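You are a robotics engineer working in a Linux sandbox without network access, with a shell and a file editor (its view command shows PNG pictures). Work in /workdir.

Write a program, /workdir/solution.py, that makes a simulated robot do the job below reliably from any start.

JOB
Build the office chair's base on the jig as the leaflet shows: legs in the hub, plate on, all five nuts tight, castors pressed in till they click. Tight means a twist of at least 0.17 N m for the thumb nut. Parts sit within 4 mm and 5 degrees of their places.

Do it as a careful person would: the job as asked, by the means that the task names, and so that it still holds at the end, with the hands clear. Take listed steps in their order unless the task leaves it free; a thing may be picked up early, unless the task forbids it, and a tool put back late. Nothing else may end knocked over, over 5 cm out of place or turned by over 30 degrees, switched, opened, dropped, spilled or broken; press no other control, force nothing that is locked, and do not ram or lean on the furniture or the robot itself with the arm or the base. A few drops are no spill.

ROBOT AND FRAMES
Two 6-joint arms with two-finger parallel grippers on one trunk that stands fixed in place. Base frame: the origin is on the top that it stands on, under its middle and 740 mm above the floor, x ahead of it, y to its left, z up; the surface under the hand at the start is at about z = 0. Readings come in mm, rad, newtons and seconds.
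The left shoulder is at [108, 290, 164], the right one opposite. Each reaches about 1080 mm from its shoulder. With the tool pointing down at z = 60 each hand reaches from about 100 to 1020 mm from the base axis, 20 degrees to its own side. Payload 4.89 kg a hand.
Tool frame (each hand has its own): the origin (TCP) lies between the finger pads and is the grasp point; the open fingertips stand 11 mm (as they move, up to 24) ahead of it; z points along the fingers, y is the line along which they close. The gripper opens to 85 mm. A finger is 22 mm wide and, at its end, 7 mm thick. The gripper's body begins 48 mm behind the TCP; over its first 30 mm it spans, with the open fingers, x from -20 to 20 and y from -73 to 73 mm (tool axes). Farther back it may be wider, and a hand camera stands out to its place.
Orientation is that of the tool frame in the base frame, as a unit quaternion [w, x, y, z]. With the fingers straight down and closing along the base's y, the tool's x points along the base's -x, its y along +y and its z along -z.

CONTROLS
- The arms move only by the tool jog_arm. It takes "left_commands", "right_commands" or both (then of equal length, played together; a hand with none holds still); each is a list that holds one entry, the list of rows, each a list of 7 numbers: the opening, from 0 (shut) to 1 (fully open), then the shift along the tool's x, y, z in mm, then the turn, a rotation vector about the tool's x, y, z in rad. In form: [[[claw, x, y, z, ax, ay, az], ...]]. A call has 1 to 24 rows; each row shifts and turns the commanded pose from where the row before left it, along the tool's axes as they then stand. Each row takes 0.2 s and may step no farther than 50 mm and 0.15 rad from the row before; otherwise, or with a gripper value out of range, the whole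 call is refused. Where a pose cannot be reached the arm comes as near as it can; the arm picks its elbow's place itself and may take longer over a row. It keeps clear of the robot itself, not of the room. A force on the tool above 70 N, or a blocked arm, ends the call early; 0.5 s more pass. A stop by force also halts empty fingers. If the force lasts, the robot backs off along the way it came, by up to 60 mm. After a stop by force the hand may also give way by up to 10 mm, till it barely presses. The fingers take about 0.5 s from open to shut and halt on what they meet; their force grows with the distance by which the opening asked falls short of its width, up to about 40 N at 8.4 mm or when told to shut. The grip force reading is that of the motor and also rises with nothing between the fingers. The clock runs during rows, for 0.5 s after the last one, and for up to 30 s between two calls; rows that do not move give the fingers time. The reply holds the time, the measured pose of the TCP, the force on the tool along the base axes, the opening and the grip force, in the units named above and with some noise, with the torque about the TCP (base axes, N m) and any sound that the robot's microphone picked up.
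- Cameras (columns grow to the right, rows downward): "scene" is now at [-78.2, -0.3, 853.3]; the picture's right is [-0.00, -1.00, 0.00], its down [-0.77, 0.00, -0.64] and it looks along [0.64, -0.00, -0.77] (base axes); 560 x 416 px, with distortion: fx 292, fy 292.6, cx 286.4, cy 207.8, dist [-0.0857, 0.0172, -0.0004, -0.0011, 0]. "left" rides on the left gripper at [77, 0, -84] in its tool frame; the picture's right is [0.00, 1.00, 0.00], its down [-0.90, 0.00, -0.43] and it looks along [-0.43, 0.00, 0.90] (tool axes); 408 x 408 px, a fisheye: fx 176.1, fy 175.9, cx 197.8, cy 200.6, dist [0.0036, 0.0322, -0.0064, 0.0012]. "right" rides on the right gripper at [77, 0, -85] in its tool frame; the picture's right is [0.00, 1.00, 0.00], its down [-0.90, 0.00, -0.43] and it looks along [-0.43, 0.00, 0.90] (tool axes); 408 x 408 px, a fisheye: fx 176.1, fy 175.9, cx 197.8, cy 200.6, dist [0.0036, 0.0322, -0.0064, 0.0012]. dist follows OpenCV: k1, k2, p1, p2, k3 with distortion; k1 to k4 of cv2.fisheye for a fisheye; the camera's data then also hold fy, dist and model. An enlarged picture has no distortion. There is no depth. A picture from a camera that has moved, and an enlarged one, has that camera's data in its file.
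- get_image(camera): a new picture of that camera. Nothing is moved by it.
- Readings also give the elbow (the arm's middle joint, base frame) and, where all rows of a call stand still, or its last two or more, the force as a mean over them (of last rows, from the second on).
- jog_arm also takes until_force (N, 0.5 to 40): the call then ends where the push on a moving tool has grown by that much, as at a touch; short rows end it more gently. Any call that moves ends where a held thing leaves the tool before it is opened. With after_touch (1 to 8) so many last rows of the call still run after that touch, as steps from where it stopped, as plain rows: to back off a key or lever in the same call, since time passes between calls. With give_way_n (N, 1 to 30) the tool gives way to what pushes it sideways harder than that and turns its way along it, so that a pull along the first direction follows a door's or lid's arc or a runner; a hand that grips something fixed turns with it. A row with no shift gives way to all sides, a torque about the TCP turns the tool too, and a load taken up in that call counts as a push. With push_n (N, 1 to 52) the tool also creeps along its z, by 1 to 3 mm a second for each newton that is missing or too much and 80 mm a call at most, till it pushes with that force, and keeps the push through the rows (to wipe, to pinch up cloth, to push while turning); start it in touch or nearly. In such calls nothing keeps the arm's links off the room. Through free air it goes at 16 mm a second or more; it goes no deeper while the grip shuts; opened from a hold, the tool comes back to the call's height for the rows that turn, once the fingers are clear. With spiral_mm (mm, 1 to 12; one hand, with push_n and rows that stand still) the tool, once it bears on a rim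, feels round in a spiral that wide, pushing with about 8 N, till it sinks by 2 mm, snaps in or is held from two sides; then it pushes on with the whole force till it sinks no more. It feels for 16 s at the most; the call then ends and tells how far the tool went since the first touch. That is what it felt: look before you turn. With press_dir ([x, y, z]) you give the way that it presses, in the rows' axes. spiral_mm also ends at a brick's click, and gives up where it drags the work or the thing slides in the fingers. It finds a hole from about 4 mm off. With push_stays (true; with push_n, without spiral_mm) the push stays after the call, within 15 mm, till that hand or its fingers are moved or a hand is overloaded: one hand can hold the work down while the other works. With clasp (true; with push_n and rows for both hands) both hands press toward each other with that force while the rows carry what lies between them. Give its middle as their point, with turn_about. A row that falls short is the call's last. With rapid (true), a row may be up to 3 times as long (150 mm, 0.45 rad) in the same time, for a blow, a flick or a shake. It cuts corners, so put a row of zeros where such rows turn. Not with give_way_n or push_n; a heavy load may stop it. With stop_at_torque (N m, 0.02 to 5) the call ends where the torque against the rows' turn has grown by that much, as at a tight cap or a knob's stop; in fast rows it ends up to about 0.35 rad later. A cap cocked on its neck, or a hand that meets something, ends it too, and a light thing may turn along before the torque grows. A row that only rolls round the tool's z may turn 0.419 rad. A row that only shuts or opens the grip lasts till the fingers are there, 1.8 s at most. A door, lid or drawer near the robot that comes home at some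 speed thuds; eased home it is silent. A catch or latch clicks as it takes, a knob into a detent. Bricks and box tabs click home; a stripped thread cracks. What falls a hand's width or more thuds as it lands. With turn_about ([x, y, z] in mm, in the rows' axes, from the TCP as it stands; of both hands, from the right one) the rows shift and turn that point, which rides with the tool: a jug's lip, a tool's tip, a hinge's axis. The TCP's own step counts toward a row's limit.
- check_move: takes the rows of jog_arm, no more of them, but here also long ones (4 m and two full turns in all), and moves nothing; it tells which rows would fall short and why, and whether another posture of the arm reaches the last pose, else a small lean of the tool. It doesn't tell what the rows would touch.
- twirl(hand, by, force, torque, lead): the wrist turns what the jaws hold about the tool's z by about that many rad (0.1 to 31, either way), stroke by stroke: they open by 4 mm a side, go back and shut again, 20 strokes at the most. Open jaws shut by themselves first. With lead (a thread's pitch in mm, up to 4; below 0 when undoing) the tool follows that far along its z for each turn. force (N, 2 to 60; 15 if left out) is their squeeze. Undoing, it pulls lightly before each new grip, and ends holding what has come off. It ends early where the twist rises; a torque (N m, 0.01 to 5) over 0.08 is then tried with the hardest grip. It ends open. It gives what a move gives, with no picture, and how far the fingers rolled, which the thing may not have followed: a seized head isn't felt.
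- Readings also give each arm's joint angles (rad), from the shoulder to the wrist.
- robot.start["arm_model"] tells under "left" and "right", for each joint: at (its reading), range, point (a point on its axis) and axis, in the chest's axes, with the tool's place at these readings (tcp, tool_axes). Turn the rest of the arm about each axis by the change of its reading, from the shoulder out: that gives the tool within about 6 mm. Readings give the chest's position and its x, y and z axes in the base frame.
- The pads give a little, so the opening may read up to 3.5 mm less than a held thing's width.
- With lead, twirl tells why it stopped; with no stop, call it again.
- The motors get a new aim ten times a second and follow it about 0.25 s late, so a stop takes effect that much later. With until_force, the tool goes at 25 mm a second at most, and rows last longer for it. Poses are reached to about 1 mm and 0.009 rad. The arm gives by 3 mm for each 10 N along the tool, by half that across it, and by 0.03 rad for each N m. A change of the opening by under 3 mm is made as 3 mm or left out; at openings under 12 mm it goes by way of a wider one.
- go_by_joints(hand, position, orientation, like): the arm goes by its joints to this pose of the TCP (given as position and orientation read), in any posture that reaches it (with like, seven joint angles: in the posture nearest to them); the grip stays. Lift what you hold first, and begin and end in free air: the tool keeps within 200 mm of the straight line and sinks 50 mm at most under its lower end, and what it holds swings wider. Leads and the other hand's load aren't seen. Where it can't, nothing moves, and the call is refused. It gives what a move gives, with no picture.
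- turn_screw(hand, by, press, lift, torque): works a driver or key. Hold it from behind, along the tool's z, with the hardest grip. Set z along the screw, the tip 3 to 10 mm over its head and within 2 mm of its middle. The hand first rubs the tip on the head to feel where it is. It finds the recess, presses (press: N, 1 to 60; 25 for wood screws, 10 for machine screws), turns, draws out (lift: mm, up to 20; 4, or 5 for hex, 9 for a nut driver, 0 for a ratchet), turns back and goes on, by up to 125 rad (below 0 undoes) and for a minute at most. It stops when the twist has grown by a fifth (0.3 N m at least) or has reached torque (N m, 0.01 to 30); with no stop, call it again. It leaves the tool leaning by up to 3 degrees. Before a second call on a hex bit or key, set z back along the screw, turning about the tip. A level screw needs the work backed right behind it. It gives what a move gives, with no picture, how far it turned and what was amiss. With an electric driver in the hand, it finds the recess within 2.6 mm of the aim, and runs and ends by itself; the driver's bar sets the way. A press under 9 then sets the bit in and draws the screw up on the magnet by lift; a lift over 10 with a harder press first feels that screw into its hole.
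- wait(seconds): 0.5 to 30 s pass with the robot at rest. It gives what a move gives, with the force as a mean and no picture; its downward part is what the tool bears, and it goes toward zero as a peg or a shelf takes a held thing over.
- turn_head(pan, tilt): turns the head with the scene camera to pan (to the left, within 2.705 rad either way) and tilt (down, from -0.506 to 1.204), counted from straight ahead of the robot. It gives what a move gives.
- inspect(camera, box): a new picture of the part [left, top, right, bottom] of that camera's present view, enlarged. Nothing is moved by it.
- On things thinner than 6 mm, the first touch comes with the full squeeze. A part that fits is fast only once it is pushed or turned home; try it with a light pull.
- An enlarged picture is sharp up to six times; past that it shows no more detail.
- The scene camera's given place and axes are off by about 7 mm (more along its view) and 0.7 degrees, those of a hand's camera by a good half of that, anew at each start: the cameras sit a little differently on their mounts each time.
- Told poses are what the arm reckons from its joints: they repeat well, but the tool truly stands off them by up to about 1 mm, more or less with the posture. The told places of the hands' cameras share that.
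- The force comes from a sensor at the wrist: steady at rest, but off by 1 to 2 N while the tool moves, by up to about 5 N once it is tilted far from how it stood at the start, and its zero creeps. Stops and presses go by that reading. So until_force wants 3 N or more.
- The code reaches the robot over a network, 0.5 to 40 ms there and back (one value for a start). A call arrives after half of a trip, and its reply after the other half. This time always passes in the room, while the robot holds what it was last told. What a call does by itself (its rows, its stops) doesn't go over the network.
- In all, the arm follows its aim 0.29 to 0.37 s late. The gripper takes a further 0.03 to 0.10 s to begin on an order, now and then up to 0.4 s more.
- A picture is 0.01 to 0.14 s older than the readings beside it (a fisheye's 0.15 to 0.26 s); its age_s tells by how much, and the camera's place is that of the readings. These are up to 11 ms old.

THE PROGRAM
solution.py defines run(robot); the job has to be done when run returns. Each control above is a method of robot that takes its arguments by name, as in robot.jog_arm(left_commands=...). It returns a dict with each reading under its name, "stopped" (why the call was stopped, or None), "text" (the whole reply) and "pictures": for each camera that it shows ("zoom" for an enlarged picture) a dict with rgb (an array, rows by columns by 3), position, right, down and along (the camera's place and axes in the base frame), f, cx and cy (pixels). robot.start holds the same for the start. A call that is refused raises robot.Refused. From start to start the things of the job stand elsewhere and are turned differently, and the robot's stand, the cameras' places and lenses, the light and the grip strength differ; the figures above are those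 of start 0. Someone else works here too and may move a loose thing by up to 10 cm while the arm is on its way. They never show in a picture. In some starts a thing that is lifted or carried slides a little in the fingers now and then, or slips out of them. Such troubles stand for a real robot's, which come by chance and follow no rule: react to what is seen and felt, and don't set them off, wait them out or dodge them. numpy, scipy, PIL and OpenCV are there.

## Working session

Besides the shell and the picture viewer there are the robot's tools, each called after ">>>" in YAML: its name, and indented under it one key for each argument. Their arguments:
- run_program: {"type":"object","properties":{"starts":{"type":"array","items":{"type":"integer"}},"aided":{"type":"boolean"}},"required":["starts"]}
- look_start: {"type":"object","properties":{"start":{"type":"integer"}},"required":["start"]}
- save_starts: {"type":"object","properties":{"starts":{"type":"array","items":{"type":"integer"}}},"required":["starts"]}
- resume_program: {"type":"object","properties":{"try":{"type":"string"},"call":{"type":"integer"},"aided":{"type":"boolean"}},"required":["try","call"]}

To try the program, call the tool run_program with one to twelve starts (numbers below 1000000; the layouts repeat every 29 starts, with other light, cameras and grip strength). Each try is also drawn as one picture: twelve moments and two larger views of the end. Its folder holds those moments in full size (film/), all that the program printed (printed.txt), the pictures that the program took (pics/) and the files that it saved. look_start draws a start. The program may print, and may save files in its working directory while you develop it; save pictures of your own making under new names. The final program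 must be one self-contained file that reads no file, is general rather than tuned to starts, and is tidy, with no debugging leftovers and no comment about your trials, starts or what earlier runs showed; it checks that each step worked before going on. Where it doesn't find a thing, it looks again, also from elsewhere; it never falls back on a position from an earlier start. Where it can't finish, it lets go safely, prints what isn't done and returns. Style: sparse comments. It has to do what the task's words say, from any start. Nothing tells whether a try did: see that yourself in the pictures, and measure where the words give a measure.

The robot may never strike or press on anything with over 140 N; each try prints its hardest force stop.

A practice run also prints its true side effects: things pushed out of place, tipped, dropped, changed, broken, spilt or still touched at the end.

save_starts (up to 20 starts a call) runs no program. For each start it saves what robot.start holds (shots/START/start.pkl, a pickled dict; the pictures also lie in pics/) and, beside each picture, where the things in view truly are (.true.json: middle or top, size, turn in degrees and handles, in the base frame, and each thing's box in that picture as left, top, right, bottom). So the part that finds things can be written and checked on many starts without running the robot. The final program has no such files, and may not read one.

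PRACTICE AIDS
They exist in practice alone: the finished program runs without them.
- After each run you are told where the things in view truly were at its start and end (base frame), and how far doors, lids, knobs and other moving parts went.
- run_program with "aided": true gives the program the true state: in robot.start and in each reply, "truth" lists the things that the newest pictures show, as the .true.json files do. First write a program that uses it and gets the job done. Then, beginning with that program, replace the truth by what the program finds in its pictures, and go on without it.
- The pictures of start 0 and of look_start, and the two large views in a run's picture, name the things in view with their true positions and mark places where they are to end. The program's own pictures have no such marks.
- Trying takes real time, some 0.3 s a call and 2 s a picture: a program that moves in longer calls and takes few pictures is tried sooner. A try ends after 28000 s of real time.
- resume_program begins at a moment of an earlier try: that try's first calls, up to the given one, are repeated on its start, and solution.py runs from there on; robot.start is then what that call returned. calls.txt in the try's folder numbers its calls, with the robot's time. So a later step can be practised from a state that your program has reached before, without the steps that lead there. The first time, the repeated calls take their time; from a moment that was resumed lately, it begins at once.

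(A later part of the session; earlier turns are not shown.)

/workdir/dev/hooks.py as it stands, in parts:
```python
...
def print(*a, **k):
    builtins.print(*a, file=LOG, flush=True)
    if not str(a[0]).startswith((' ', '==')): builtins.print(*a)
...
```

```bash
cd /workdir/dev; cat src/f_bench.py; cat lib.py
```

```text
# ---------------------------------------------------------------- finding things

def resting(shape, up):
    """The pose in which a shape lies on the plane z = 0 with this side up, its centre over the origin."""
    pose = frame((0, 0, 0), Rotation.align_vectors([[0, 0, 1]], [up])[0].as_matrix())
    x, y, _ = carry(pose, shape.centre)
    return shift(-x, -y, -carry(pose, shape.corners)[:, 2].min()) @ pose


def tops(points, things):
    """The height of the things over each point of the table."""
    heights = np.arange(0.0, 140)
    columns = np.c_[np.repeat(points[:, :2], len(heights), axis=0), np.tile(heights, len(points)), np.zeros(len(heights) * len(points))]
    return ((gap(columns, things, 1.0) <= 0).reshape(len(points), -1) * heights).max(1)


def about(point, *turns):
    return [shift(*point) @ pose @ shift(*np.negative(point)) for pose in itertools.chain(*turns)]


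@dataclass(eq=False)
class Kind:
    """How a kind of part is looked for. It may lie with any of ups on top, and is laid down with the first steady ones."""
    name: str
    shape: Shape
    count: int
    colour: str
    area: float
    bridge: int
    ups: list
    steady: int
    headings: range
    lookalikes: list
    span: float
    step: float
    distance: float
    evidence: float


LEGS = Kind("leg", LEG, count=5, colour="dark", area=3500, bridge=4, span=48, step=6, distance=260, evidence=28,
            ups=[(-0.168, 0, 0.986), (1, 0, 0), (-0.04, 1, 0), (-0.04, -1, 0), (0.1, 0, -1)], steady=5, headings=range(0, 360, 4),
            lookalikes=[shift(x) for x in range(-36, 37, 3)])
PLATES = Kind("clamp plate", PLATE, count=1, colour="brass", area=3500, bridge=4, span=40, step=4, distance=220, evidence=15,
              ups=[(0, 0, 1)], steady=1, headings=range(0, 72, 6), lookalikes=[turn("z", angle) for angle in range(-36, 36)])
NUTS = Kind("thumb nut", NUT, count=5, colour="red", area=120, bridge=1, span=12, step=1.5, distance=170, evidence=-5,
            ups=[(0, 0, 1), (0, 0, -1), (1, 0, 0), (0.87, 0, 0.49)], steady=3, headings=range(0, 360, 15),
            lookalikes=[turn("z", angle) for angle in range(-20, 25, 5)])
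CASTORS = Kind("castor", CASTOR, count=5, colour="dark", area=900, bridge=7, span=28, step=4, distance=200, evidence=28,
               ups=[(0, 1, 0), (0, -1, 0), *circle((0, 0, 0), "y", 1, np.arange(0, 360, 30))[1]], steady=2, headings=range(0, 360, 15),
               lookalikes=about(AXLE, (turn("y", angle) @ turn("z", flip) for angle in range(0, 360, 4) for flip in (0, 180))))
KINDS = {kind.shape: kind for kind in (LEGS, PLATES, NUTS, CASTORS)}
TABLE = np.array([(-470, 290), (-620, 645)])
CELL = 2.5
SURE, CERTAIN = 0.48, 0.78


class Bench:
    """The robot's latest readings, and where everything is."""

    def __init__(self, robot):
        self.robot, self.reading, self.clicked = robot, robot.start, False
        self.lenses = robot.start["pictures"]
        self.arms = self.left, self.right = Arm(self, "left"), Arm(self, "right")
        self.room, self.jig, self.hub, self.leaflet = (Thing(shape, np.eye(4)) for shape in (ROOM, JIG, HUB, LEAFLET))
        self.things = [self.room, self.jig, self.hub, self.leaflet, Thing(MAST, np.eye(4))]

    def call(self, control, **arguments):
        try:
            reply = getattr(self.robot, control)(**arguments)
        except self.robot.Refused as refusal:
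            raise Trouble(f"{control} was refused: {refusal}") from refusal
        self.reading = {**self.reading, **reply}
        for sound in re.findall("snap|click|pop", str(reply.get("heard"))):
            self.clicked = sound != "pop"
        return reply

    def body(self):
        return np.vstack([arm.body() for arm in self.arms])

    def nearer_arm(self, point):
        return self.left if point[1] > 0 else self.right

    def loose(self, kind=None):
        return [thing for thing in self.things if thing.loose and (kind is None or thing.shape is kind.shape)]

    def missing(self, kind):
        return kind.count - sum(thing.shape is kind.shape for thing in self.things)

    def around(self, thing=None):
        """What may hide the thing."""
        return [other for other in self.things if other is not thing and other.shape not in (ROOM, MAST)]

    def set_hub(self, pose):
        self.hub.pose = shift(*pose[:2, 3], HUB_TOP) @ turn("z", heading(pose))
        self.jig.pose = self.room.pose = self.hub.pose @ shift(z=-HUB_TOP)

    def find_jig(self):
        pictures = [Picture(data, np.eye(4), self.body()) for data in self.lenses.values()]
        for _ in range(3):
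            guesses = search(JIG, [shift(690) @ turn("z", angle) for angle in range(-32, 33, 8)], pictures, 240, 12, count=6)
            guesses = [fit(JIG, pose, pictures, (20, 20, 0.1, 0.1, 0.1, 8), (20, 12, 8)).pose @ shift(z=HUB_TOP) for pose in guesses]
            found = [fit(HUB, pose, [picture], (15, 15, 0.1, 0.1, 0.1, 3), (16, 10, 6)) for pose in guesses for picture in pictures]
            pose, share, _ = likeliest(found)
            if share > 0.55:
                self.set_hub(pose)
                self.leaflet.pose = self.jig.pose @ shift(-260)
                return self.find_leaflet(pictures)
            pictures = [Picture(self.call("inspect", camera="scene", box=[110, 60, 450, 320])["pictures"]["zoom"], np.eye(4), self.body())]
            pictures += [arm.picture() for arm in self.arms]
        raise Trouble("the jig was not found")

    def find_leaflet(self, pictures):
        expected = shift(*self.leaflet.pose[:2, 3]) @ turn("z", heading(self.leaflet.pose))
        poses = search(LEAFLET, [expected @ turn("z", angle) for angle in range(-24, 25, 3)], pictures, 200, 10)
        self.leaflet.pose = likeliest(fit(LEAFLET, pose, pictures, (10, 10, 0.1, 0.1, 0.1, 2), (14, 10, 7)) for pose in (poses[0], expected)).pose

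    def calibrate(self, arm):
        """Finds how the hand's camera sits on its mount, from views of the hub from all round."""
        top, pictures = self.hub.pose[:3, 3], []
        views = [(0, 0, roll, aside) for roll, aside in ((0, 0), (100, 50), (170, -40), (-100, 50), (0, -70), (0, 70))]
        views += [(side, 30, 0, 0) for side in (90, 180, 270)]
        poses = []
        for side, tilt, roll, aside in views:
            options = np.array([shift(*top) @ turn("z", side) @ turn("y", tilt + more) @ turn("z", roll - side) @ DOWN @ shift(-77, aside, -back)
                                for more in (0, -15, 15) for back in (135, 180, 230)])
            poses += list(options[arm.clearance(options, 85, self.things) > 8][:1])
        if len(poses) < 4:
            raise Trouble(f"the {arm.side} camera cannot be brought over the hub")
        arm.claw, arm.mount, tops = 1.0, np.eye(4), []
        for pose in sorted(poses, key=lambda pose: arm.solve(pose[None])[0][0, 5]):
            arm.travel(pose)
            picture = arm.picture(self.hub.pose[:3, 3], 100)
            guess = search(HUB, [self.hub.pose @ turn("z", angle) for angle in (-6, -3, 0, 3, 6)], [picture], 30, 3)[0]
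            seen = fit(HUB, guess, [picture], (5, 5, 4, 0.1, 0.1, 3)).pose
            if not pictures:
                self.set_hub(seen)
            pictures.append(picture)
            tops.append(carry(inv(picture.told), seen[:3, 3]))

        def misses(numbers):
            seen = [carry(picture.told @ twist(numbers[:6]), top) for picture, top in zip(pictures, tops)]
            return np.r_[np.ravel(seen - np.r_[numbers[6:], HUB_TOP]), numbers[:3] / 4, np.degrees(numbers[3:6]) / 0.5]

        numbers = least_squares(misses, np.r_[np.zeros(6), top[:2]], loss="soft_l1").x
        for picture in pictures:
            picture.mount = twist(numbers[:6])
        pose = frame((*numbers[6:], HUB_TOP), self.hub.pose[:3, :3])
        pose, share, _ = fit(HUB, pose, pictures, (8, 8, 0.3, 0.05, 0.05, 2), (4, 2.5, 1.5, 0.8, 0.8),
                             pivot=pose, mount_slack=(4, 4, 4, 0.5, 0.5, 0.5))
        if share < 0.6:
            raise Trouble(f"the {arm.side} camera does not show the hub clearly")
        arm.mount = pictures[0].mount
        self.set_hub(pose)

    def ground(self, points):
        """The height of what is fixed under each point."""
        return tops(points, [thing for thing in self.things if not thing.loose and thing.shape not in (LEAFLET, CASTOR)])

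    def possible(self, shape, pose, scenery):
        """Whether a part has room to be there."""
        inside = gap(placed(pose, shape.skin()), [self.room, *(thing for thing in scenery if not thing.loose)], 1.0) < -5
        return inside.mean() < 0.2 and gap(np.r_[carry(pose, shape.centre), 0][None], scenery)[0] > 2

    def recognise(self, kind, point, pictures, scenery):
        """The best fit of this kind of part near a point, in any way that it can lie."""
        grounds = self.ground(np.vstack([point, circle(point, "z", 0.7 * kind.shape.radius, np.arange(0, 360, 60))[0]]))
        rests = [resting(kind.shape, up) for up in kind.ups]
        poses = [shift(*point[:2], height) @ turn("z", angle) @ rest for height in np.unique(6 * np.round(grounds / 6))
                 for rest in rests for angle in kind.headings]
        slack = (5, 5, 5, 5, 5, 10) if len(pictures) > 1 else (5, 5, 0.04 * kind.shape.radius, 4, 4, 10)
        found = [fit(kind.shape, pose, pictures, slack, kind.step * np.array([1.5, 1, 0.5, 0.25]), scenery)
                 for pose in search(kind.shape, poses, pictures, kind.span, kind.step, scenery, count=6)]
        best = likeliest(found).pose
        found += [fit(kind.shape, pose, pictures, slack, (2.5, 1.5, 1), scenery)
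                  for pose in search(kind.shape, best @ np.array(kind.lookalikes), pictures, 1.5, 1.5, scenery)]
        return likeliest([each for each in found if self.possible(kind.shape, each.pose, scenery)] + [Fit(best, 0.0, -np.inf)])

    def patches(self, picture):
        """A map of the table from one picture: its cells' places, which are in view, and their colours."""
        cells = box(*(np.arange(*ends, CELL) for ends in TABLE), [18]).reshape(len(np.arange(*TABLE[0], CELL)), -1, 3)
        cells = carry(self.jig.pose, cells)
        seen = unit(picture.eye - cells)[..., 2] > 0.55
        seen[seen] = picture.shows(cells[seen], [self.leaflet], skin=-12)
        seen = cv2.erode(seen.astype(np.uint8), np.ones((9, 9))) > 0
        image = sample(picture.smooth(1)[0], picture.project(cells)) ** 2 + 0.01
        bare = seen & (norm(cells[..., :2] - self.hub.pose[:2, 3], axis=2) > 270)
        red, green, blue = np.moveaxis(image / np.median(image[bare if bare.sum() > 500 else ...].reshape(-1, 3), axis=0), -1, 0)
        light = cv2.morphologyEx(np.float32(blue * seen), cv2.MORPH_CLOSE, cv2.getStructuringElement(cv2.MORPH_ELLIPSE, (29, 29)))
        colours = {"red": red > 1.55 * green, "brass": (green > 1.5 * blue) & (red < 1.5 * green) & (green < 1.15),
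                   "dark": (green < 0.66 * light.clip(1)) & (red < 1.25 * green) & (blue > 0.75 * green)}
        return cells, seen, {kind: seen & (cv2.morphologyEx((colours[kind.colour] & seen).astype(np.uint8), cv2.MORPH_CLOSE,
                                                            np.ones((kind.bridge,) * 2)) > 0) for kind in KINDS.values()}

    def survey(self, arm):
        """Brings the loose things up to date with what the hand's camera sees from where it is."""
        picture = arm.picture()
        cells, seen, colours = self.patches(picture)

        def tint(thing):
            """How much of the thing's outline has its colour; nan where little of it shows."""
            near = seen & (norm(cells - thing.centre, axis=2) < 2 * thing.shape.radius)
            near[near] = thing.hides(cells[near], picture.eye, 1.5)
            near[near] = picture.shows(cells[near], self.around(thing))
            return colours[KINDS[thing.shape]][near].mean() if near.sum() * CELL ** 2 > KINDS[thing.shape].area else np.nan

        for thing in self.loose():
            if thing is not arm.load and tint(thing) < 0.5:
                if fit(thing.shape, thing.pose, [picture], (2, 2, 1, 1, 1, 2), (4, 3), self.around(thing)).share < SURE:
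                    self.things.remove(thing)
        self.check_seats(arm, picture)
        for kind in KINDS.values():
            tried = []
            while self.missing(kind) and len(tried) < 6:
                point = self.blob(kind, picture, cells, colours[kind], tried)
                if point is None:
                    break
                pose, share, evidence = self.recognise(kind, point, [arm.picture(point, kind.shape.radius + kind.span)], self.around())
                thing = Thing(kind.shape, pose, loose=True)
                if evidence > kind.evidence and (share > CERTAIN or share > SURE and tint(thing) > 0.5):
                    self.things.append(thing)
                else:
                    tried.append(point)

    def check_seats(self, arm, picture):
        """Looks for missing legs and castors in their seats, where colour does not tell them from what holds them."""
        legs = [thing for thing in self.things if thing.shape is LEG]
        tilted = about((57, 0, -20), (turn("y", angle) for angle in range(-16, 17, 4)))
        swivelled = [turn("z", angle) for angle in CASTORS.headings]
        seats = [(LEGS, slot, carry(slot, LEG.centre), tilted, range(0, 43, 6)) for slot in self.hub.pose @ np.array(FIFTHS)
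                 if all(norm(leg.centre - carry(slot, LEG.centre)) > 60 for leg in legs)]
        seats += [(CASTORS, leg.pose @ SOCKET, (leg.pose @ SOCKET)[:3, 3], swivelled, (3, 9)) for leg in legs if not leg.loose]
        for kind, seat, point, turns, heights in seats:
            point, scenery = point + (0, 0, 25), self.around()
            if self.missing(kind) and picture.shows(point[None], scenery)[0]:
                pictures = [arm.picture(point, kind.shape.radius + 20)]
                poses = [seat @ shift(z=z) @ pose for z in heights for pose in turns]
                pose, share, evidence = likeliest(fit(kind.shape, pose, pictures, (2, 2, 3, 2, 3, 8), (4, 2.5, 1.5), scenery)
                                                  for pose in search(kind.shape, poses, pictures, 3, 3, scenery))
                if share > 0.65 and evidence > kind.evidence / 2:
                    self.things.append(Thing(kind.shape, pose, loose=True))

    def blob(self, kind, picture, cells, mask, tried):
        """The middle of a patch of this kind's colour that nothing known accounts for."""
        mask = mask.copy()
        for thing in self.around():
            if thing.shape is HUB or thing.shape in KINDS and KINDS[thing.shape].colour == kind.colour:
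                mask[mask] = ~thing.hides(cells[mask], picture.eye, -6)
        for point in tried:
            mask &= norm(cells - point, axis=2) > 0.8 * kind.span
        mask = cv2.morphologyEx(mask.astype(np.uint8), cv2.MORPH_OPEN, np.ones((3, 3) if kind is NUTS else (5, 5)))
        count, labels, stats, _ = cv2.connectedComponentsWithStats(mask)
        if count == 1 or stats[1:, cv2.CC_STAT_AREA].max() * CELL ** 2 < kind.area:
            return None
        patch = cells[labels == 1 + np.argmax(stats[1:, cv2.CC_STAT_AREA])]
        point = patch[np.argmax(norm(patch - patch.mean(0), axis=1))]
        for reach in (1.8, 1.1, 0.9):
            point = patch[norm(patch - point, axis=1) < reach * kind.shape.radius].mean(0)
        return point
import glob,pickle,sys,time,os
HERE=os.path.dirname(os.path.abspath(__file__))
exec(compile(''.join(open(f).read() for f in sorted(glob.glob(HERE+'/src/[a-z]_*.py'))),'allsrc','exec'))
np.set_printoptions(precision=2,suppress=True,linewidth=190)
sys.path.insert(0,HERE+'/..')
def load(f): return pickle.load(open(f,'rb'))
def overlay(pic,items,sc=1.0,gam=0.7,crop=None):
    im=(255*(pic.data['rgb']/255.)**gam).astype('uint8'); im=cv2.resize(im,None,fx=sc,fy=sc,interpolation=cv2.INTER_CUBIC)
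    for sh,T in items:
        for u,v in (pic.project(carry(T,pic.edges(sh,T,())[:,:3]))+.5)*sc-.5: cv2.circle(im,(int(round(u*8)),int(round(v*8))),6,(0,255,0),-1,cv2.LINE_AA,3)
    return im if crop is None else im[crop[1]:crop[3],crop[0]:crop[2]]
def sheet(ims,cols,out=HERE+'/../pics/m.png'):
    w=max(i.shape[1] for i in ims); h=max(i.shape[0] for i in ims); W=np.zeros((h*((len(ims)+cols-1)//cols),w*cols,3),'uint8')
    for k,i in enumerate(ims): W[k//cols*h:k//cols*h+i.shape[0],k%cols*w:k%cols*w+i.shape[1]]=i
    cv2.imwrite(out,W[...,::-1])
def told(s,h):
    q=s[h+'_orientation']; return frame(s[h+'_position'],Rotation.from_quat([*q[1:],q[0]]).as_matrix())
def jq(s,h): return np.delete(s[h+'_joint angles'],2)[None]
def robot_balls(s):
    out=[]
    for h in('left','right'):
        b=hand_balls(s[h+'_gripper_width']); out+=[Linkage(h).balls(jq(s,h))[0],np.c_[carry(told(s,h),b[:,:3]),b[:,3]]]
    return np.vstack(out)
def true_things(n):
    import json; out={}
    for c in ('scene','left','right'):
        for t in json.load(open(f'{HERE}/../shots/{n}/pics/000_{c}.true.json'))['things']: out[(t['name'],tuple(t['centre']))]=t
    return [out[k] for k in sorted(out)]
def true_hub(n):
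    L=[t['centre'] for t in true_things(n) if t['name']=='base leg']; return np.array([min(l[0] for l in L)+195,L[0][1]+401,62])
class FakeRobot:
    def __init__(s,n): s.start=load(f'{HERE}/../shots/{n}/start.pkl')
def rundir(run): return glob.glob(f'{HERE}/../runs/{run[0]:03d}_start{run[1]}' if isinstance(run,tuple) else f'{HERE}/../runs/{run:03d}_*')[0]
def getpic(run,n):
    d,m,b=load(f'{rundir(run)}/p{n:04d}.pkl'); d['rgb']=cv2.imdecode(d['rgb'],1); return Picture(d,m,b)
SH={'leg':LEG,'plate':PLATE,'nut':NUT,'castor':CASTOR}
def bench_at(run,name,n=0):
    st=load(f'{rundir(run)}/cp_{name}.pkl'); b=Bench(FakeRobot(n)); b.set_hub(st['hub']); b.leaflet.pose=st['leaflet']
    b.things+=[Thing(SH[k],T,l) for k,T,l in st['things']]; return b
def show(T): return f"{T[:3,3]} ypr {Rotation.from_matrix(T[:3,:3]).as_euler('ZYX', degrees=True)}"
def maskim(b,p):
    cells,seen,col=b.patches(p); im=255*(sample(p.data['rgb'],p.project(cells))/255)**.7*np.where(seen,1,.4)[...,None]
    for k,c in((NUTS,(255,0,255)),(PLATES,(255,255,0)),(CASTORS,(0,255,255))): im[col[k]]=im[col[k]]*.6+np.array(c)*.4
    return im.astype('uint8')[::-1,::-1]
def true_bench(n):
    b=Bench(FakeRobot(n)); b.set_hub(shift(*true_hub(n))); b.leaflet.pose=load(HERE+'/leaflets.pkl')[n]
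    for t in true_things(n):
        c=shift(*t['centre'])@turn('z',t['yaw'])
        if 'leg' in t['name']: sh,T=LEG,shift(t['centre'][0],t['centre'][1]-151,53.3)@turn('z',90)@turn('y',9.7)
        elif 'plate' in t['name']: sh,T=PLATE,c@turn('z',-18)@shift(z=-8.5)
        elif 'nut' in t['name']: sh,T=NUT,c@shift(z=-10.5)
        else: sh=CASTOR; T=c@(turn('x',90) if t['tilt']>60 else turn('y',t['tilt']))@shift(*-CASTOR.centre)
        b.things.append(Thing(sh,T,True))
    return b
def nm(t): return KINDS[t.shape].name if t.shape in KINDS else {ROOM:'room',JIG:'jig',HUB:'hub',LEAFLET:'leaflet',MAST:'mast'}[t.shape]
def why(arm,shape,poses,things,top=3):
    out=[]
    for P in poses:
      for g in GRASPS[shape]:
        T=P@g.pose
        if 180-lean(T)>78: continue
        M=np.array([shift(z=up)@T@shift(z=-back) for back,up in ((0,0),(BACK,0),(0,BACK),(BACK/2,0),(0,BACK/2))])
        q,ok=arm.solve(M)
        if not ok.all(): continue
        out.append((arm.clearance(M,g.width+PLAY,things,most=20.).min(),M,g,q))
    out.sort(key=lambda o:-o[0]); print('  ',arm.side,len(out),'reachable')
    for c,M,g,q in out[:top]:
        res=[]
        for t in things:
            A=arm.balls(q); Hn=placed(M,hand_balls(g.width+PLAY))
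            ga=gap(A.reshape(-1,4),[t]).reshape(A.shape[:2]); gh=gap(Hn.reshape(-1,4),[t]).reshape(Hn.shape[:2])
            if ga.min()<6: res.append((nm(t),'arm',round(ga.min()),tuple(map(int,np.unravel_index(ga.argmin(),ga.shape)))))
            if gh.min()<3: res.append((nm(t),'hand',round(gh.min()),tuple(map(int,np.unravel_index(gh.argmin(),gh.shape)))))
        print('     ',round(c,1),'w',g.width,'z',M[0][:3,2],'q',q[0],res)
```

```bash
cd /workdir/runs; grep -c drag 047_*/log.txt; ls 047_start4/film; python3 - <<'E'
from PIL import Image
import glob
ims=[]
for s in (1,12,4,6,9):
    f=sorted(glob.glob(f'/workdir/runs/047_start{s}/film/*'))
    print(s,[x.split('/')[-1] for x in f][-4:], Image.open(f[-1]).size)
E
```

```text
047_start0/log.txt:0
047_start1/log.txt:0
047_start10/log.txt:0
047_start11/log.txt:0
047_start12/log.txt:0
047_start2/log.txt:0
047_start3/log.txt:0
047_start4/log.txt:1
047_start5/log.txt:0
047_start6/log.txt:0
047_start8/log.txt:0
047_start9/log.txt:1
00_0s.png
01_28s.png
02_57s.png
03_96s.png
04_125s.png
05_169s.png
06_215s.png
07_273s.png
08_361s.png
09_510s.png
10_654s.png
11_809s.png
1 ['08_1059s.png', '09_1242s.png', '10_1541s.png', '11_1808s.png'] (640, 400)
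12 ['08_1088s.png', '09_1275s.png', '10_1579s.png', '11_1880s.png'] (640, 400)
4 ['08_361s.png', '09_510s.png', '10_654s.png', '11_809s.png'] (640, 400)
6 ['08_888s.png', '09_1044s.png', '10_1317s.png', '11_1477s.png'] (640, 400)
9 ['08_308s.png', '09_382s.png', '10_477s.png', '11_607s.png'] (640, 400)
```

```bash
cd /workdir/runs; python3 - <<'E'
from PIL import Image
import glob
W=Image.new('RGB',(1920,800))
for k,s in enumerate((1,12,4,6,9)):
    f=sorted(glob.glob(f'/workdir/runs/047_start{s}/film/*'))
    W.paste(Image.open(f[-1]),(k%3*640,k//3*400))
W.save('/workdir/pics/m.png')
E
grep -n -A12 "drag #" 047_start4/log.txt | cut -c1-260; grep -n -A12 "drag #" 047_start9/log.txt | cut -c1-260
```

```text
150:  drag #174 right [ 846.9 -406.8   58.9] ypr [180.   0. 180.] [40.  69.3  0. ]
151-    #177 t=364.2 jog_arm {'until_force': 3} p=[846.5, -407.3, 58.6] F=[-0.3, 0.7, 0.9] w=0.0 g=30.5 ['stopped in row 6 (right hand): TOUCH']
152-    #178 t=368.7 jog_arm {'push_n': 6} p=[886.0, -340.2, 58.2] F=[-1.3, -2.6, 6.6] w=0.0 g=30.0 []
153-    study leg [184, 186] [-0.9 -1.1  0.3 -0.5  3.6 -0.3] 0.68 105 | est-true [-0.   2.3  1.6] yaw 87.0 tilt 10
154-    recognise leg [184, 186] -> [ 877.6 -492.2   53.2] ypr [86.8  9.7  0.7] 0.83 178 | est-true [-0.2 -0.3  1.2] yaw 87.0 tilt 10 12.4s
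155-    study leg [189, 191] [-0.2  0.1  0.3  1.3  0.1  0.2] 0.89 222 | est-true [-0.4 -0.2  1.4] yaw 87.0 tilt 10
156-    recognise leg [189, 191] -> [ 878.3 -492.1   53.6] ypr [87.1  9.7  2.1] 0.89 222 | est-true [-0.4 -0.2  1.4] yaw 87.0 tilt 10 21.5s
157-  take #191 right leg at [ 885.6 -341.2   18.4] cost 1.5 w 47.3 g [107.9   0.    0.3] ypr [180.  20. 180.] to seat [714.9  -5.1  62. ] ypr [0. 0. 0.]
158-    glance leg [194] [ 0.4  0.2  0.3 -0.5 -0.3 -0. ] 0.81 81 | est-true [-0.  -0.   1.7] yaw 87.0 tilt 10
159-    grip #196 w=48.0 F=[-0.8, -0.4, 0.3] T=[0.02, -0.11, -0.01]
160-   -> width 48.0
161-  insert #197 
162-    fitted leg [199] [-0.2  0.4 -1.7 -1.2  1.8  1. ] 0.75 64 | est-true [-0.7 -0.1  2.1] yaw 1.0 tilt 2
147:  drag #151 left [689.7 164.   76.9] ypr [180.   0. 180.] [12.5 21.7  0. ]
148-    #154 t=326.6 jog_arm {'until_force': 3} p=[690.1, 164.0, 75.3] F=[0.1, -0.5, 0.5] w=0.0 g=35.3 ['stopped in row 6 (left hand): TOUCH']
149-    #155 t=328.3 jog_arm {'push_n': 6} p=[701.6, 184.4, 75.2] F=[-1.8, -3.4, 6.1] w=0.0 g=35.1 []
150-    study leg [160, 162] [-0.7 -1.9 -0.8  0.2 -0.1 -0.9] 0.76 122 | est-true [ 1.5  0.8 -0.1] yaw 19.0 tilt 174
151-    recognise leg [160, 162] -> [557.2 133.5   8.5] ypr [  19.3   -6.  -179.3] 0.76 125 | est-true [ 1.7  0.9 -0.1] yaw 19.0 tilt 174 59.7s
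152-  make_room #162 cost inf
153-    study leg [166, 168] [-0.6 -0.2 -0.4 -0.3 -0.  -0.1] 0.75 120 | est-true [ 1.2  0.7 -0.5] yaw 19.0 tilt 174
154-    recognise leg [166, 168] -> [556.7 133.1   8.1] ypr [  19.3   -6.  -179.6] 0.75 122 | est-true [ 1.1  0.7 -0.5] yaw 19.0 tilt 174 37.8s
155-leg 1: no hand gets at the leg
156-  make_room #168 cost inf
157-    study leg [171, 173] [ 0.2  0.   0.2  0.1 -0.   0. ] 0.76 124 | est-true [ 1.3  0.7 -0.3] yaw 19.0 tilt 174
158-    recognise leg [171, 173] -> [556.5 132.9   8.2] ypr [  19.4   -6.1 -179.5] 0.76 125 | est-true [ 0.8  0.6 -0.2] yaw 19.0 tilt 174 46.8s
159-leg 1: no hand gets at the leg
```

View /workdir/pics/m.png

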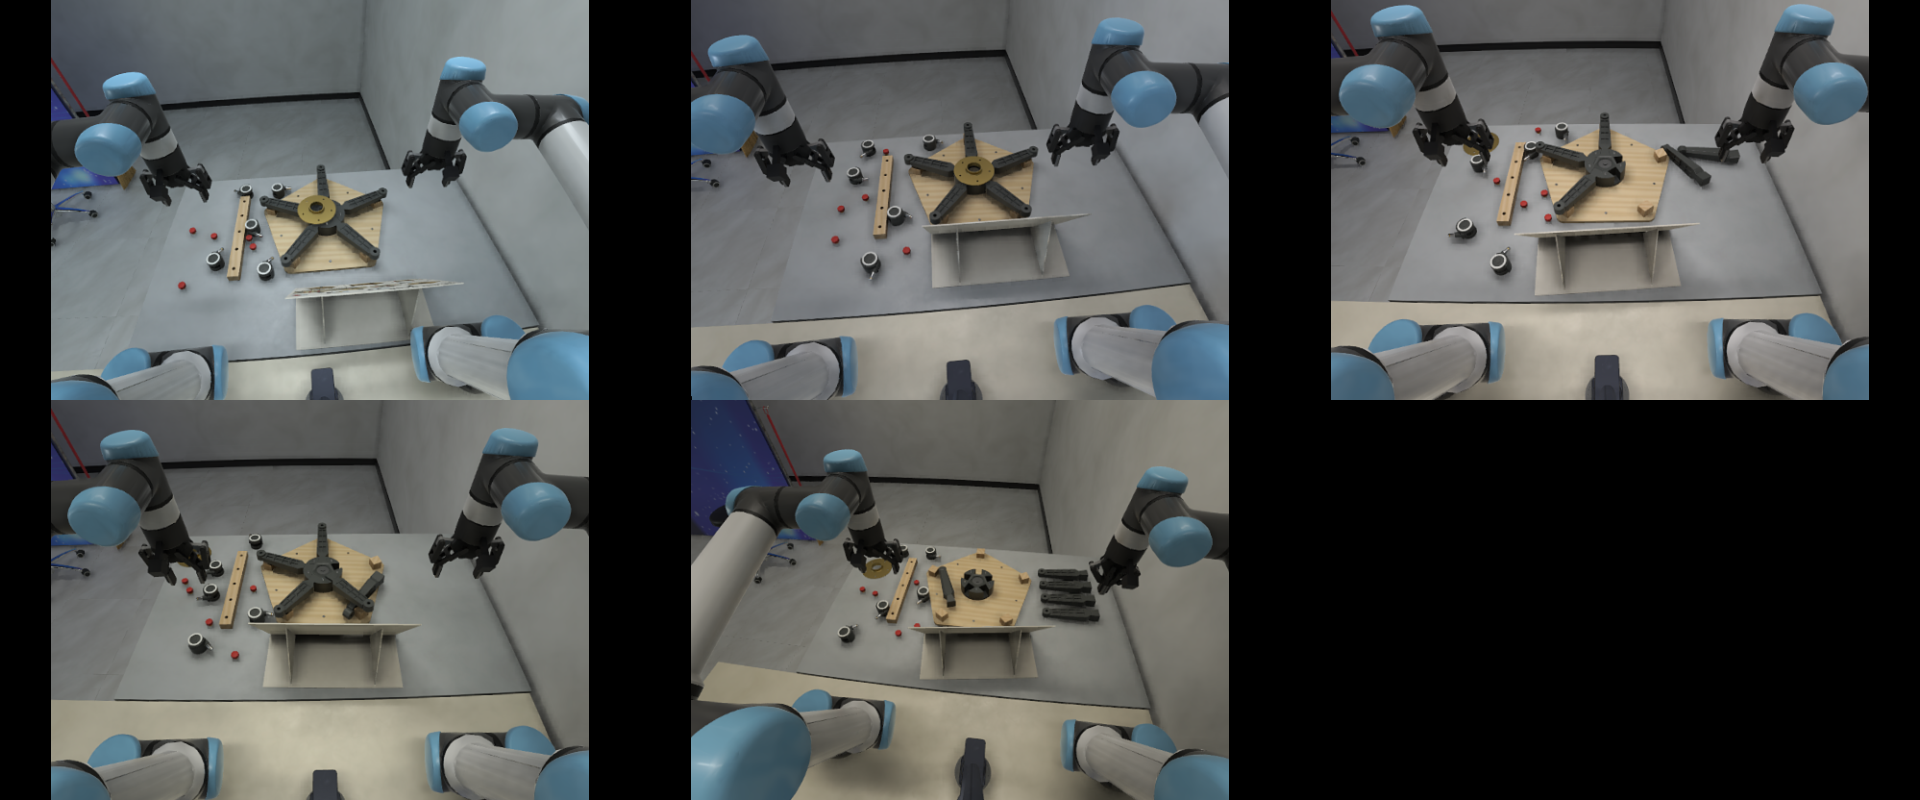

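```bash
cd /workdir/runs; sed -n '/DROP leg #232/,$p' 047_start6/log.txt | cut -c1-230 | head -50; echo; sed -n '/DROP leg #138/,$p' 047_start9/log.txt | cut -c1-230 | head -14; echo;  sed -n '/== leg 4/,$p' 047_start4/log.txt | cut -c1-230 | head -24
```

```text
DROP leg #232 at [677.  -78.3 174.4]
leg 4: dropped on purpose
  look_at #232 [677.  -78.3   0. ] 340
    check_seats leg [235] [ 0.5  0.3  1.7 -0.7  1.  -0.1] 0.26 -47 | est-true [-15.   36.7  72.1] yaw 161.0 tilt 76
    check_seats leg [235] [-0.6 -0.7 -0.4  0.1 -0.6 -0. ] 0.31 -33 | est-true [-16.   35.8  58. ] yaw 161.0 tilt 76
    check_seats leg [235] [-0.2 -0.3  0.6 -0.5  1.   0. ] 0.29 -38 | est-true [-17.6  34.8  46.6] yaw 161.0 tilt 76
    check_seats leg [235] [ 1.   1.   2.2 -0.7  1.  -0.3] 0.27 -44 | est-true [-16.4  36.   66.2] yaw 161.0 tilt 76
    check_seats leg [236] [-0.9  1.2  0.2  1.  -1.3 -0.9] 0.21 -62 | est-true [151.4 -20.3  -5.7] yaw 161.0 tilt 76
    check_seats leg [236] [-0.4  0.5  1.  -0.5 -0.6  0.3] 0.19 -64 | est-true [151.7 -17.7 -11.8] yaw 161.0 tilt 76
    check_seats leg [236] [-0.6 -1.   0.4  0.2  0.  -0.8] 0.19 -68 | est-true [151.5 -22.    8.3] yaw 161.0 tilt 76
    check_seats leg [236] [-0.3 -0.2 -0.9  1.4 -2.3 -0.4] 0.20 -67 | est-true [152.  -21.7   6.1] yaw 161.0 tilt 76
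    recognise leg [237] -> [ 801.2 -182.6   65. ] ypr [164.5  11.9 -83.3] 0.87 67 | est-true [ -0.2  -2.2 -18.9] yaw 161.0 tilt 76 23.5s
  make_room #237 cost inf
    study leg [240, 242] [ 2.5 -0.8  3.2  2.7  0.3 -4.8] 0.31 -63 | est-true [  2.3  -3.  -15.7] yaw 161.0 tilt 76
    recognise leg [240, 242] -> [ 807.3 -191.3   49.8] ypr [159.5   8.6 -85.9] 0.41 -15 | est-true [  9.2   1.8 -25.1] yaw 161.0 tilt 76 43.9s
    check_seats leg [245] [ 0.2  0.4 -0.7  2.   0.8 -0.8] 0.19 -69 | est-true [-15.3  36.9  27.7] yaw 161.0 tilt 76
    check_seats leg [245] [-0.6 -0.7 -0.4  0.7  1.2 -4.9] 0.17 -72 | est-true [-12.   40.4  27.5] yaw 161.0 tilt 76
    check_seats leg [245] [-0.4  0.1 -0.1  1.1  0.2  1.7] 0.24 -57 | est-true [-17.7  35.2  21.9] yaw 161.0 tilt 76
    check_seats leg [245] [ 0.3  0.1  1.3  1.1 -0.3  2. ] 0.21 -62 | est-true [-17.1  35.1  35.2] yaw 161.0 tilt 76
    check_seats leg [246] [-0.3  0.1  0.4  2.  -0.1  0.1] 0.20 -30 | est-true [155.7 -11.4  70.8] yaw 161.0 tilt 76
    check_seats leg [246] [-0.4 -0.3 -0.2  0.5 -0.2  0.2] 0.23 -32 | est-true [150.4 -20.2  57.8] yaw 161.0 tilt 76
    check_seats leg [246] [ 2.3 -1.4  1.   1.4  0.3 -1.6] 0.20 -40 | est-true [155.3 -15.9  53.4] yaw 161.0 tilt 76
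    check_seats leg [246] [ 0.  -0.6 -0.2 -0.1 -0.9  0.3] 0.18 -40 | est-true [156.  -15.1  40.2] yaw 161.0 tilt 76
    recognise leg [247] -> [ 817.9 -121.5   11.7] ypr [171.1  -5.6  96.4] 0.61 23 | est-true [  6.3  24.3 -23.3] yaw 161.0 tilt 76 6.7s
    recognise leg [248] -> [ 803.9 -149.1   -6.2] ypr [162.3 -11.1 173.7] 0.70 42 | est-true [  2.4  26.6 -18.5] yaw 161.0 tilt 76 12.4s
    study leg [249, 252] [ 0.3 -0.1 -1.  -1.2 -0.3  0. ] 0.85 202 | est-true [-0.9  0.4  1.1] yaw 90.0 tilt 10
    recognise leg [249, 252] -> [ 730.  -556.8   52.2] ypr [89.9  9.5 -0.5] 0.95 232 | est-true [0.5 0.5 0.7] yaw 90.0 tilt 10 10.2s
  make_room #252 cost 45.0
    check_seats leg [255] [-0.8 -0.2 -1.7 -0.4 -0.2 -0.1] 0.23 -58 | est-true [-21.7  32.3  42.1] yaw 161.0 tilt 76
    check_seats leg [255] [ 0.2 -0.7 -0.3 -0.7  0.  -0.3] 0.22 -51 | est-true [-15.7  33.2  45.1] yaw 161.0 tilt 76
    check_seats leg [255] [-0.8 -0.7 -1.4 -0.8  1.1 -0.2] 0.21 -60 | est-true [-20.9  32.4  43.2] yaw 161.0 tilt 76
    check_seats leg [255] [ 0.5 -0.4 -0.2 -0.1  0.2 -0.6] 0.29 -39 | est-true [-16.9  34.6  39.7] yaw 161.0 tilt 76
    check_seats leg [256] [-0.4  0.1  3.6  1.  -0.9 -1.1] 0.24 -55 | est-true [151.9 -21.4  -8.3] yaw 161.0 tilt 76
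    check_seats leg [256] [-0.9 -0.1  1.1  1.9 -1.9 -0. ] 0.23 -59 | est-true [151.3 -21.2  -5.7] yaw 161.0 tilt 76
    check_seats leg [256] [-0.7  0.7  0.2 -1.  -0.8 -0.9] 0.23 -44 | est-true [151.2 -16.6 -25.4] yaw 161.0 tilt 76
    check_seats leg [256] [-2.3  0.4  1.7 -0.4  0.4  0.4] 0.24 -56 | est-true [149.9 -18.1   2.7] yaw 161.0 tilt 76
    recognise leg [257] -> [ 797.2 -186.8   64.3] ypr [161.9  11.9 -84.9] 0.77 45 | est-true [ -1.8   0.  -19.3] yaw 161.0 tilt 76 4.8s
  make_room #257 cost inf
    study leg [260, 262] [ 1.   0.1  1.   1.5 -0.2 -0.3] 0.37 -32 | est-true [ -0.8   0.1 -18.4] yaw 161.0 tilt 76
    recognise leg [260, 262] -> [ 773.  -173.2   48.9] ypr [167.    7.5 -91.9] 0.42 -9 | est-true [-32.5   1.3 -22.2] yaw 161.0 tilt 76 27.6s
    check_seats leg [265] [ 1.7  0.4 -1.7  1.4 -0.3  0.1] 0.22 -62 | est-true [-7.7 36.8 26.7] yaw 161.0 tilt 76
    check_seats leg [265] [-0.3 -0.2  0.5 -0.1 -0.9  3.2] 0.21 -65 | est-true [-17.7  34.9  22.5] yaw 161.0 tilt 76
    check_seats leg [265] [-0.9  0.4  1.1  1.4 -0.6  3.7] 0.23 -58 | est-true [-12.2  35.5  35. ] yaw 161.0 tilt 76
    check_seats leg [265] [ 0.3 -0.6 -1.2  0.8  0.6 -2.9] 0.25 -54 | est-true [-18.6  36.4  32.2] yaw 161.0 tilt 76
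    check_seats leg [266] [-0.5  0.   0.3  2.3 -0.   0.4] 0.21 -27 | est-true [155.5 -11.5  70.7] yaw 161.0 tilt 76
    check_seats leg [266] [ 0.5 -0.1  0.1 -2.  -0.1 -0.8] 0.21 -37 | est-true [154.3 -20.   58.1] yaw 161.0 tilt 76
    check_seats leg [266] [-0.2  0.4  0.2 -1.3  0.2 -0.5] 0.15 -45 | est-true [156.6 -13.5  52.1] yaw 161.0 tilt 76
    check_seats leg [266] [ 0.5 -0.2 -1.2 -0.7 -0.5 -0. ] 0.16 -39 | est-true [153.5 -11.8  39.2] yaw 161.0 tilt 76
    recognise leg [267] -> [ 796.2 -147.    -5.4] ypr [160.4  -9.4 174.8] 0.81 61 | est-true [ -4.7  33.9 -22.2] yaw 161.0 tilt 76 5.4s
    study leg [268, 270] [-0.2  0.2 -0.1  0.1 -0.1  0. ] 0.95 234 | est-true [0.3 0.7 0.6] yaw 90.0 tilt 10

DROP leg #138 at [738.9 129.9 206.9]
leg 1: dropped on purpose
  look_at #138 [738.9 129.9   0. ] 340
    check_seats leg [142] [ 1.2 -0.8  0.3 -1.1  1.3 -0.3] 0.17 -65 | est-true [ 180.3 -116.7   18.3] yaw 18.0 tilt 174
    check_seats leg [142] [ 0.5  0.6  0.9  1.  -0.6  0.7] 0.19 -64 | est-true [ 179.7 -115.3   12.1] yaw 18.0 tilt 174
    check_seats leg [142] [-0.7 -0.7  2.2 -1.1  0.1  0.8] 0.15 -66 | est-true [ 177.9 -116.6   21. ] yaw 18.0 tilt 174
    check_seats leg [142] [ 0.7  1.1  2.   1.3 -3.4  0.6] 0.18 -69 | est-true [ 179.4 -114.8   12.3] yaw 18.0 tilt 174
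    check_seats leg [143] [ 0.9  0.9 -0.  -0.4 -0.5  0.1] 0.33 -28 | est-true [74.2 28.1 50.9] yaw 18.0 tilt 174
    check_seats leg [143] [ 0.1 -0.5 -0.   0.3  0.1  0.7] 0.28 -37 | est-true [71.5 27.  31.6] yaw 18.0 tilt 174
    check_seats leg [143] [ 0.5  1.1  0.3 -0.4  0.1  0.4] 0.28 -40 | est-true [73.1 26.1 51.7] yaw 18.0 tilt 174
    check_seats leg [143] [ 0.7  0.6 -0.9 -0.2 -1.2  0. ] 0.29 -37 | est-true [74.6 29.7 49.4] yaw 18.0 tilt 174
    check_seats leg [144] [-1.4  1.3 -2.6  0.2 -0.6  0.1] 0.23 -51 | est-true [-96.9 -26.4  28.3] yaw 18.0 tilt 174
    check_seats leg [144] [ 0.4 -1.3  1.5  0.7 -1.6 -0.3] 0.24 -48 | est-true [-95.4 -25.7  25.4] yaw 18.0 tilt 174
    check_seats leg [144] [ 0.9  0.7  2.  -0.  -0.5 -0.7] 0.25 -49 | est-true [-97.5 -27.   20.8] yaw 18.0 tilt 174

== leg 4 call 206 t=433.5 real 720 missing [0, 0, 0, 0]
  make_room #206 cost inf
    study leg [209, 211] [ 0.5  0.2 -0.7 -0.8  0.1 -0.5] 0.84 151 | est-true [ 1.6  0.3 -0.9] yaw 87.0 tilt 90
    recognise leg [209, 211] -> [ 800.5 -562.7   27.7] ypr [87.   2.3 88.6] 0.84 150 | est-true [ 1.6  0.3 -0.9] yaw 87.0 tilt 90 15.7s
    study leg [214, 216] [ 0.  -0.2 -0.2 -0.  -0.   0. ] 0.76 143 | est-true [-0.3  0.9 -0.3] yaw 27.0 tilt 90
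    recognise leg [214, 216] -> [ 609.8 -368.6   26.4] ypr [ 27.2   1.8 -90.4] 0.76 144 | est-true [-0.4  0.9 -0.3] yaw 27.0 tilt 90 25.9s
leg 4: no hand gets at the leg
  make_room #216 cost inf
    study leg [219, 221] [-0.1 -0.  -0.2 -0.   0.  -0.2] 0.85 152 | est-true [ 1.5  0.3 -1. ] yaw 87.0 tilt 90
    recognise leg [219, 221] -> [ 800.5 -562.7   27.9] ypr [87.   2.5 88.5] 0.84 151 | est-true [ 1.5  0.3 -1. ] yaw 87.0 tilt 90 13.3s
    study leg [224, 226] [-0.1  0.  -0.5  0.   0.   0.2] 0.77 147 | est-true [-0.5  0.9 -0.8] yaw 27.0 tilt 90
    recognise leg [224, 226] -> [ 609.6 -368.5   26.4] ypr [ 27.1   1.9 -90.3] 0.78 148 | est-true [-0.5  1.  -0.8] yaw 27.0 tilt 90 30.3s
leg 4: no hand gets at the leg
  make_room #226 cost inf
    study leg [230, 232] [ 0.2 -0.   1.  -0.1 -0.1  0.3] 0.85 153 | est-true [ 1.6  0.3 -0.1] yaw 87.0 tilt 90
    recognise leg [230, 232] -> [ 800.4 -562.7   28. ] ypr [86.9  2.1 88.4] 0.85 153 | est-true [ 1.6  0.3 -0. ] yaw 87.0 tilt 90 15.5s
    study leg [235, 237] [ 0.1  0.1  0.4 -0.2 -0.  -0.1] 0.78 148 | est-true [-0.4  1.1 -0.4] yaw 27.0 tilt 90
    recognise leg [235, 237] -> [ 609.7 -368.5   26.4] ypr [ 27.2   1.8 -90.5] 0.77 144 | est-true [-0.4  1.1 -0.4] yaw 27.0 tilt 90 18.5s
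leg 4: no hand gets at the leg
  make_room #237 cost inf
    study leg [240, 242] [-0.   0.2 -0.2 -0.   0.   0. ] 0.85 155 | est-true [ 1.6  0.5 -0.2] yaw 87.0 tilt 90
    recognise leg [240, 242] -> [ 800.4 -562.6   27.7] ypr [86.9  2.1 88.4] 0.86 159 | est-true [ 1.6  0.5 -0.2] yaw 87.0 tilt 90 10.9s
    study leg [245, 247] [ 0.1 -0.  -0.  -0.  -0.   0. ] 0.77 145 | est-true [-0.3  1.  -0.4] yaw 27.0 tilt 90
    recognise leg [245, 247] -> [ 609.8 -368.5   26.5] ypr [ 27.2   1.8 -90.5] 0.77 146 | est-true [-0.3  1.  -0.4] yaw 27.0 tilt 90 17.3s
```

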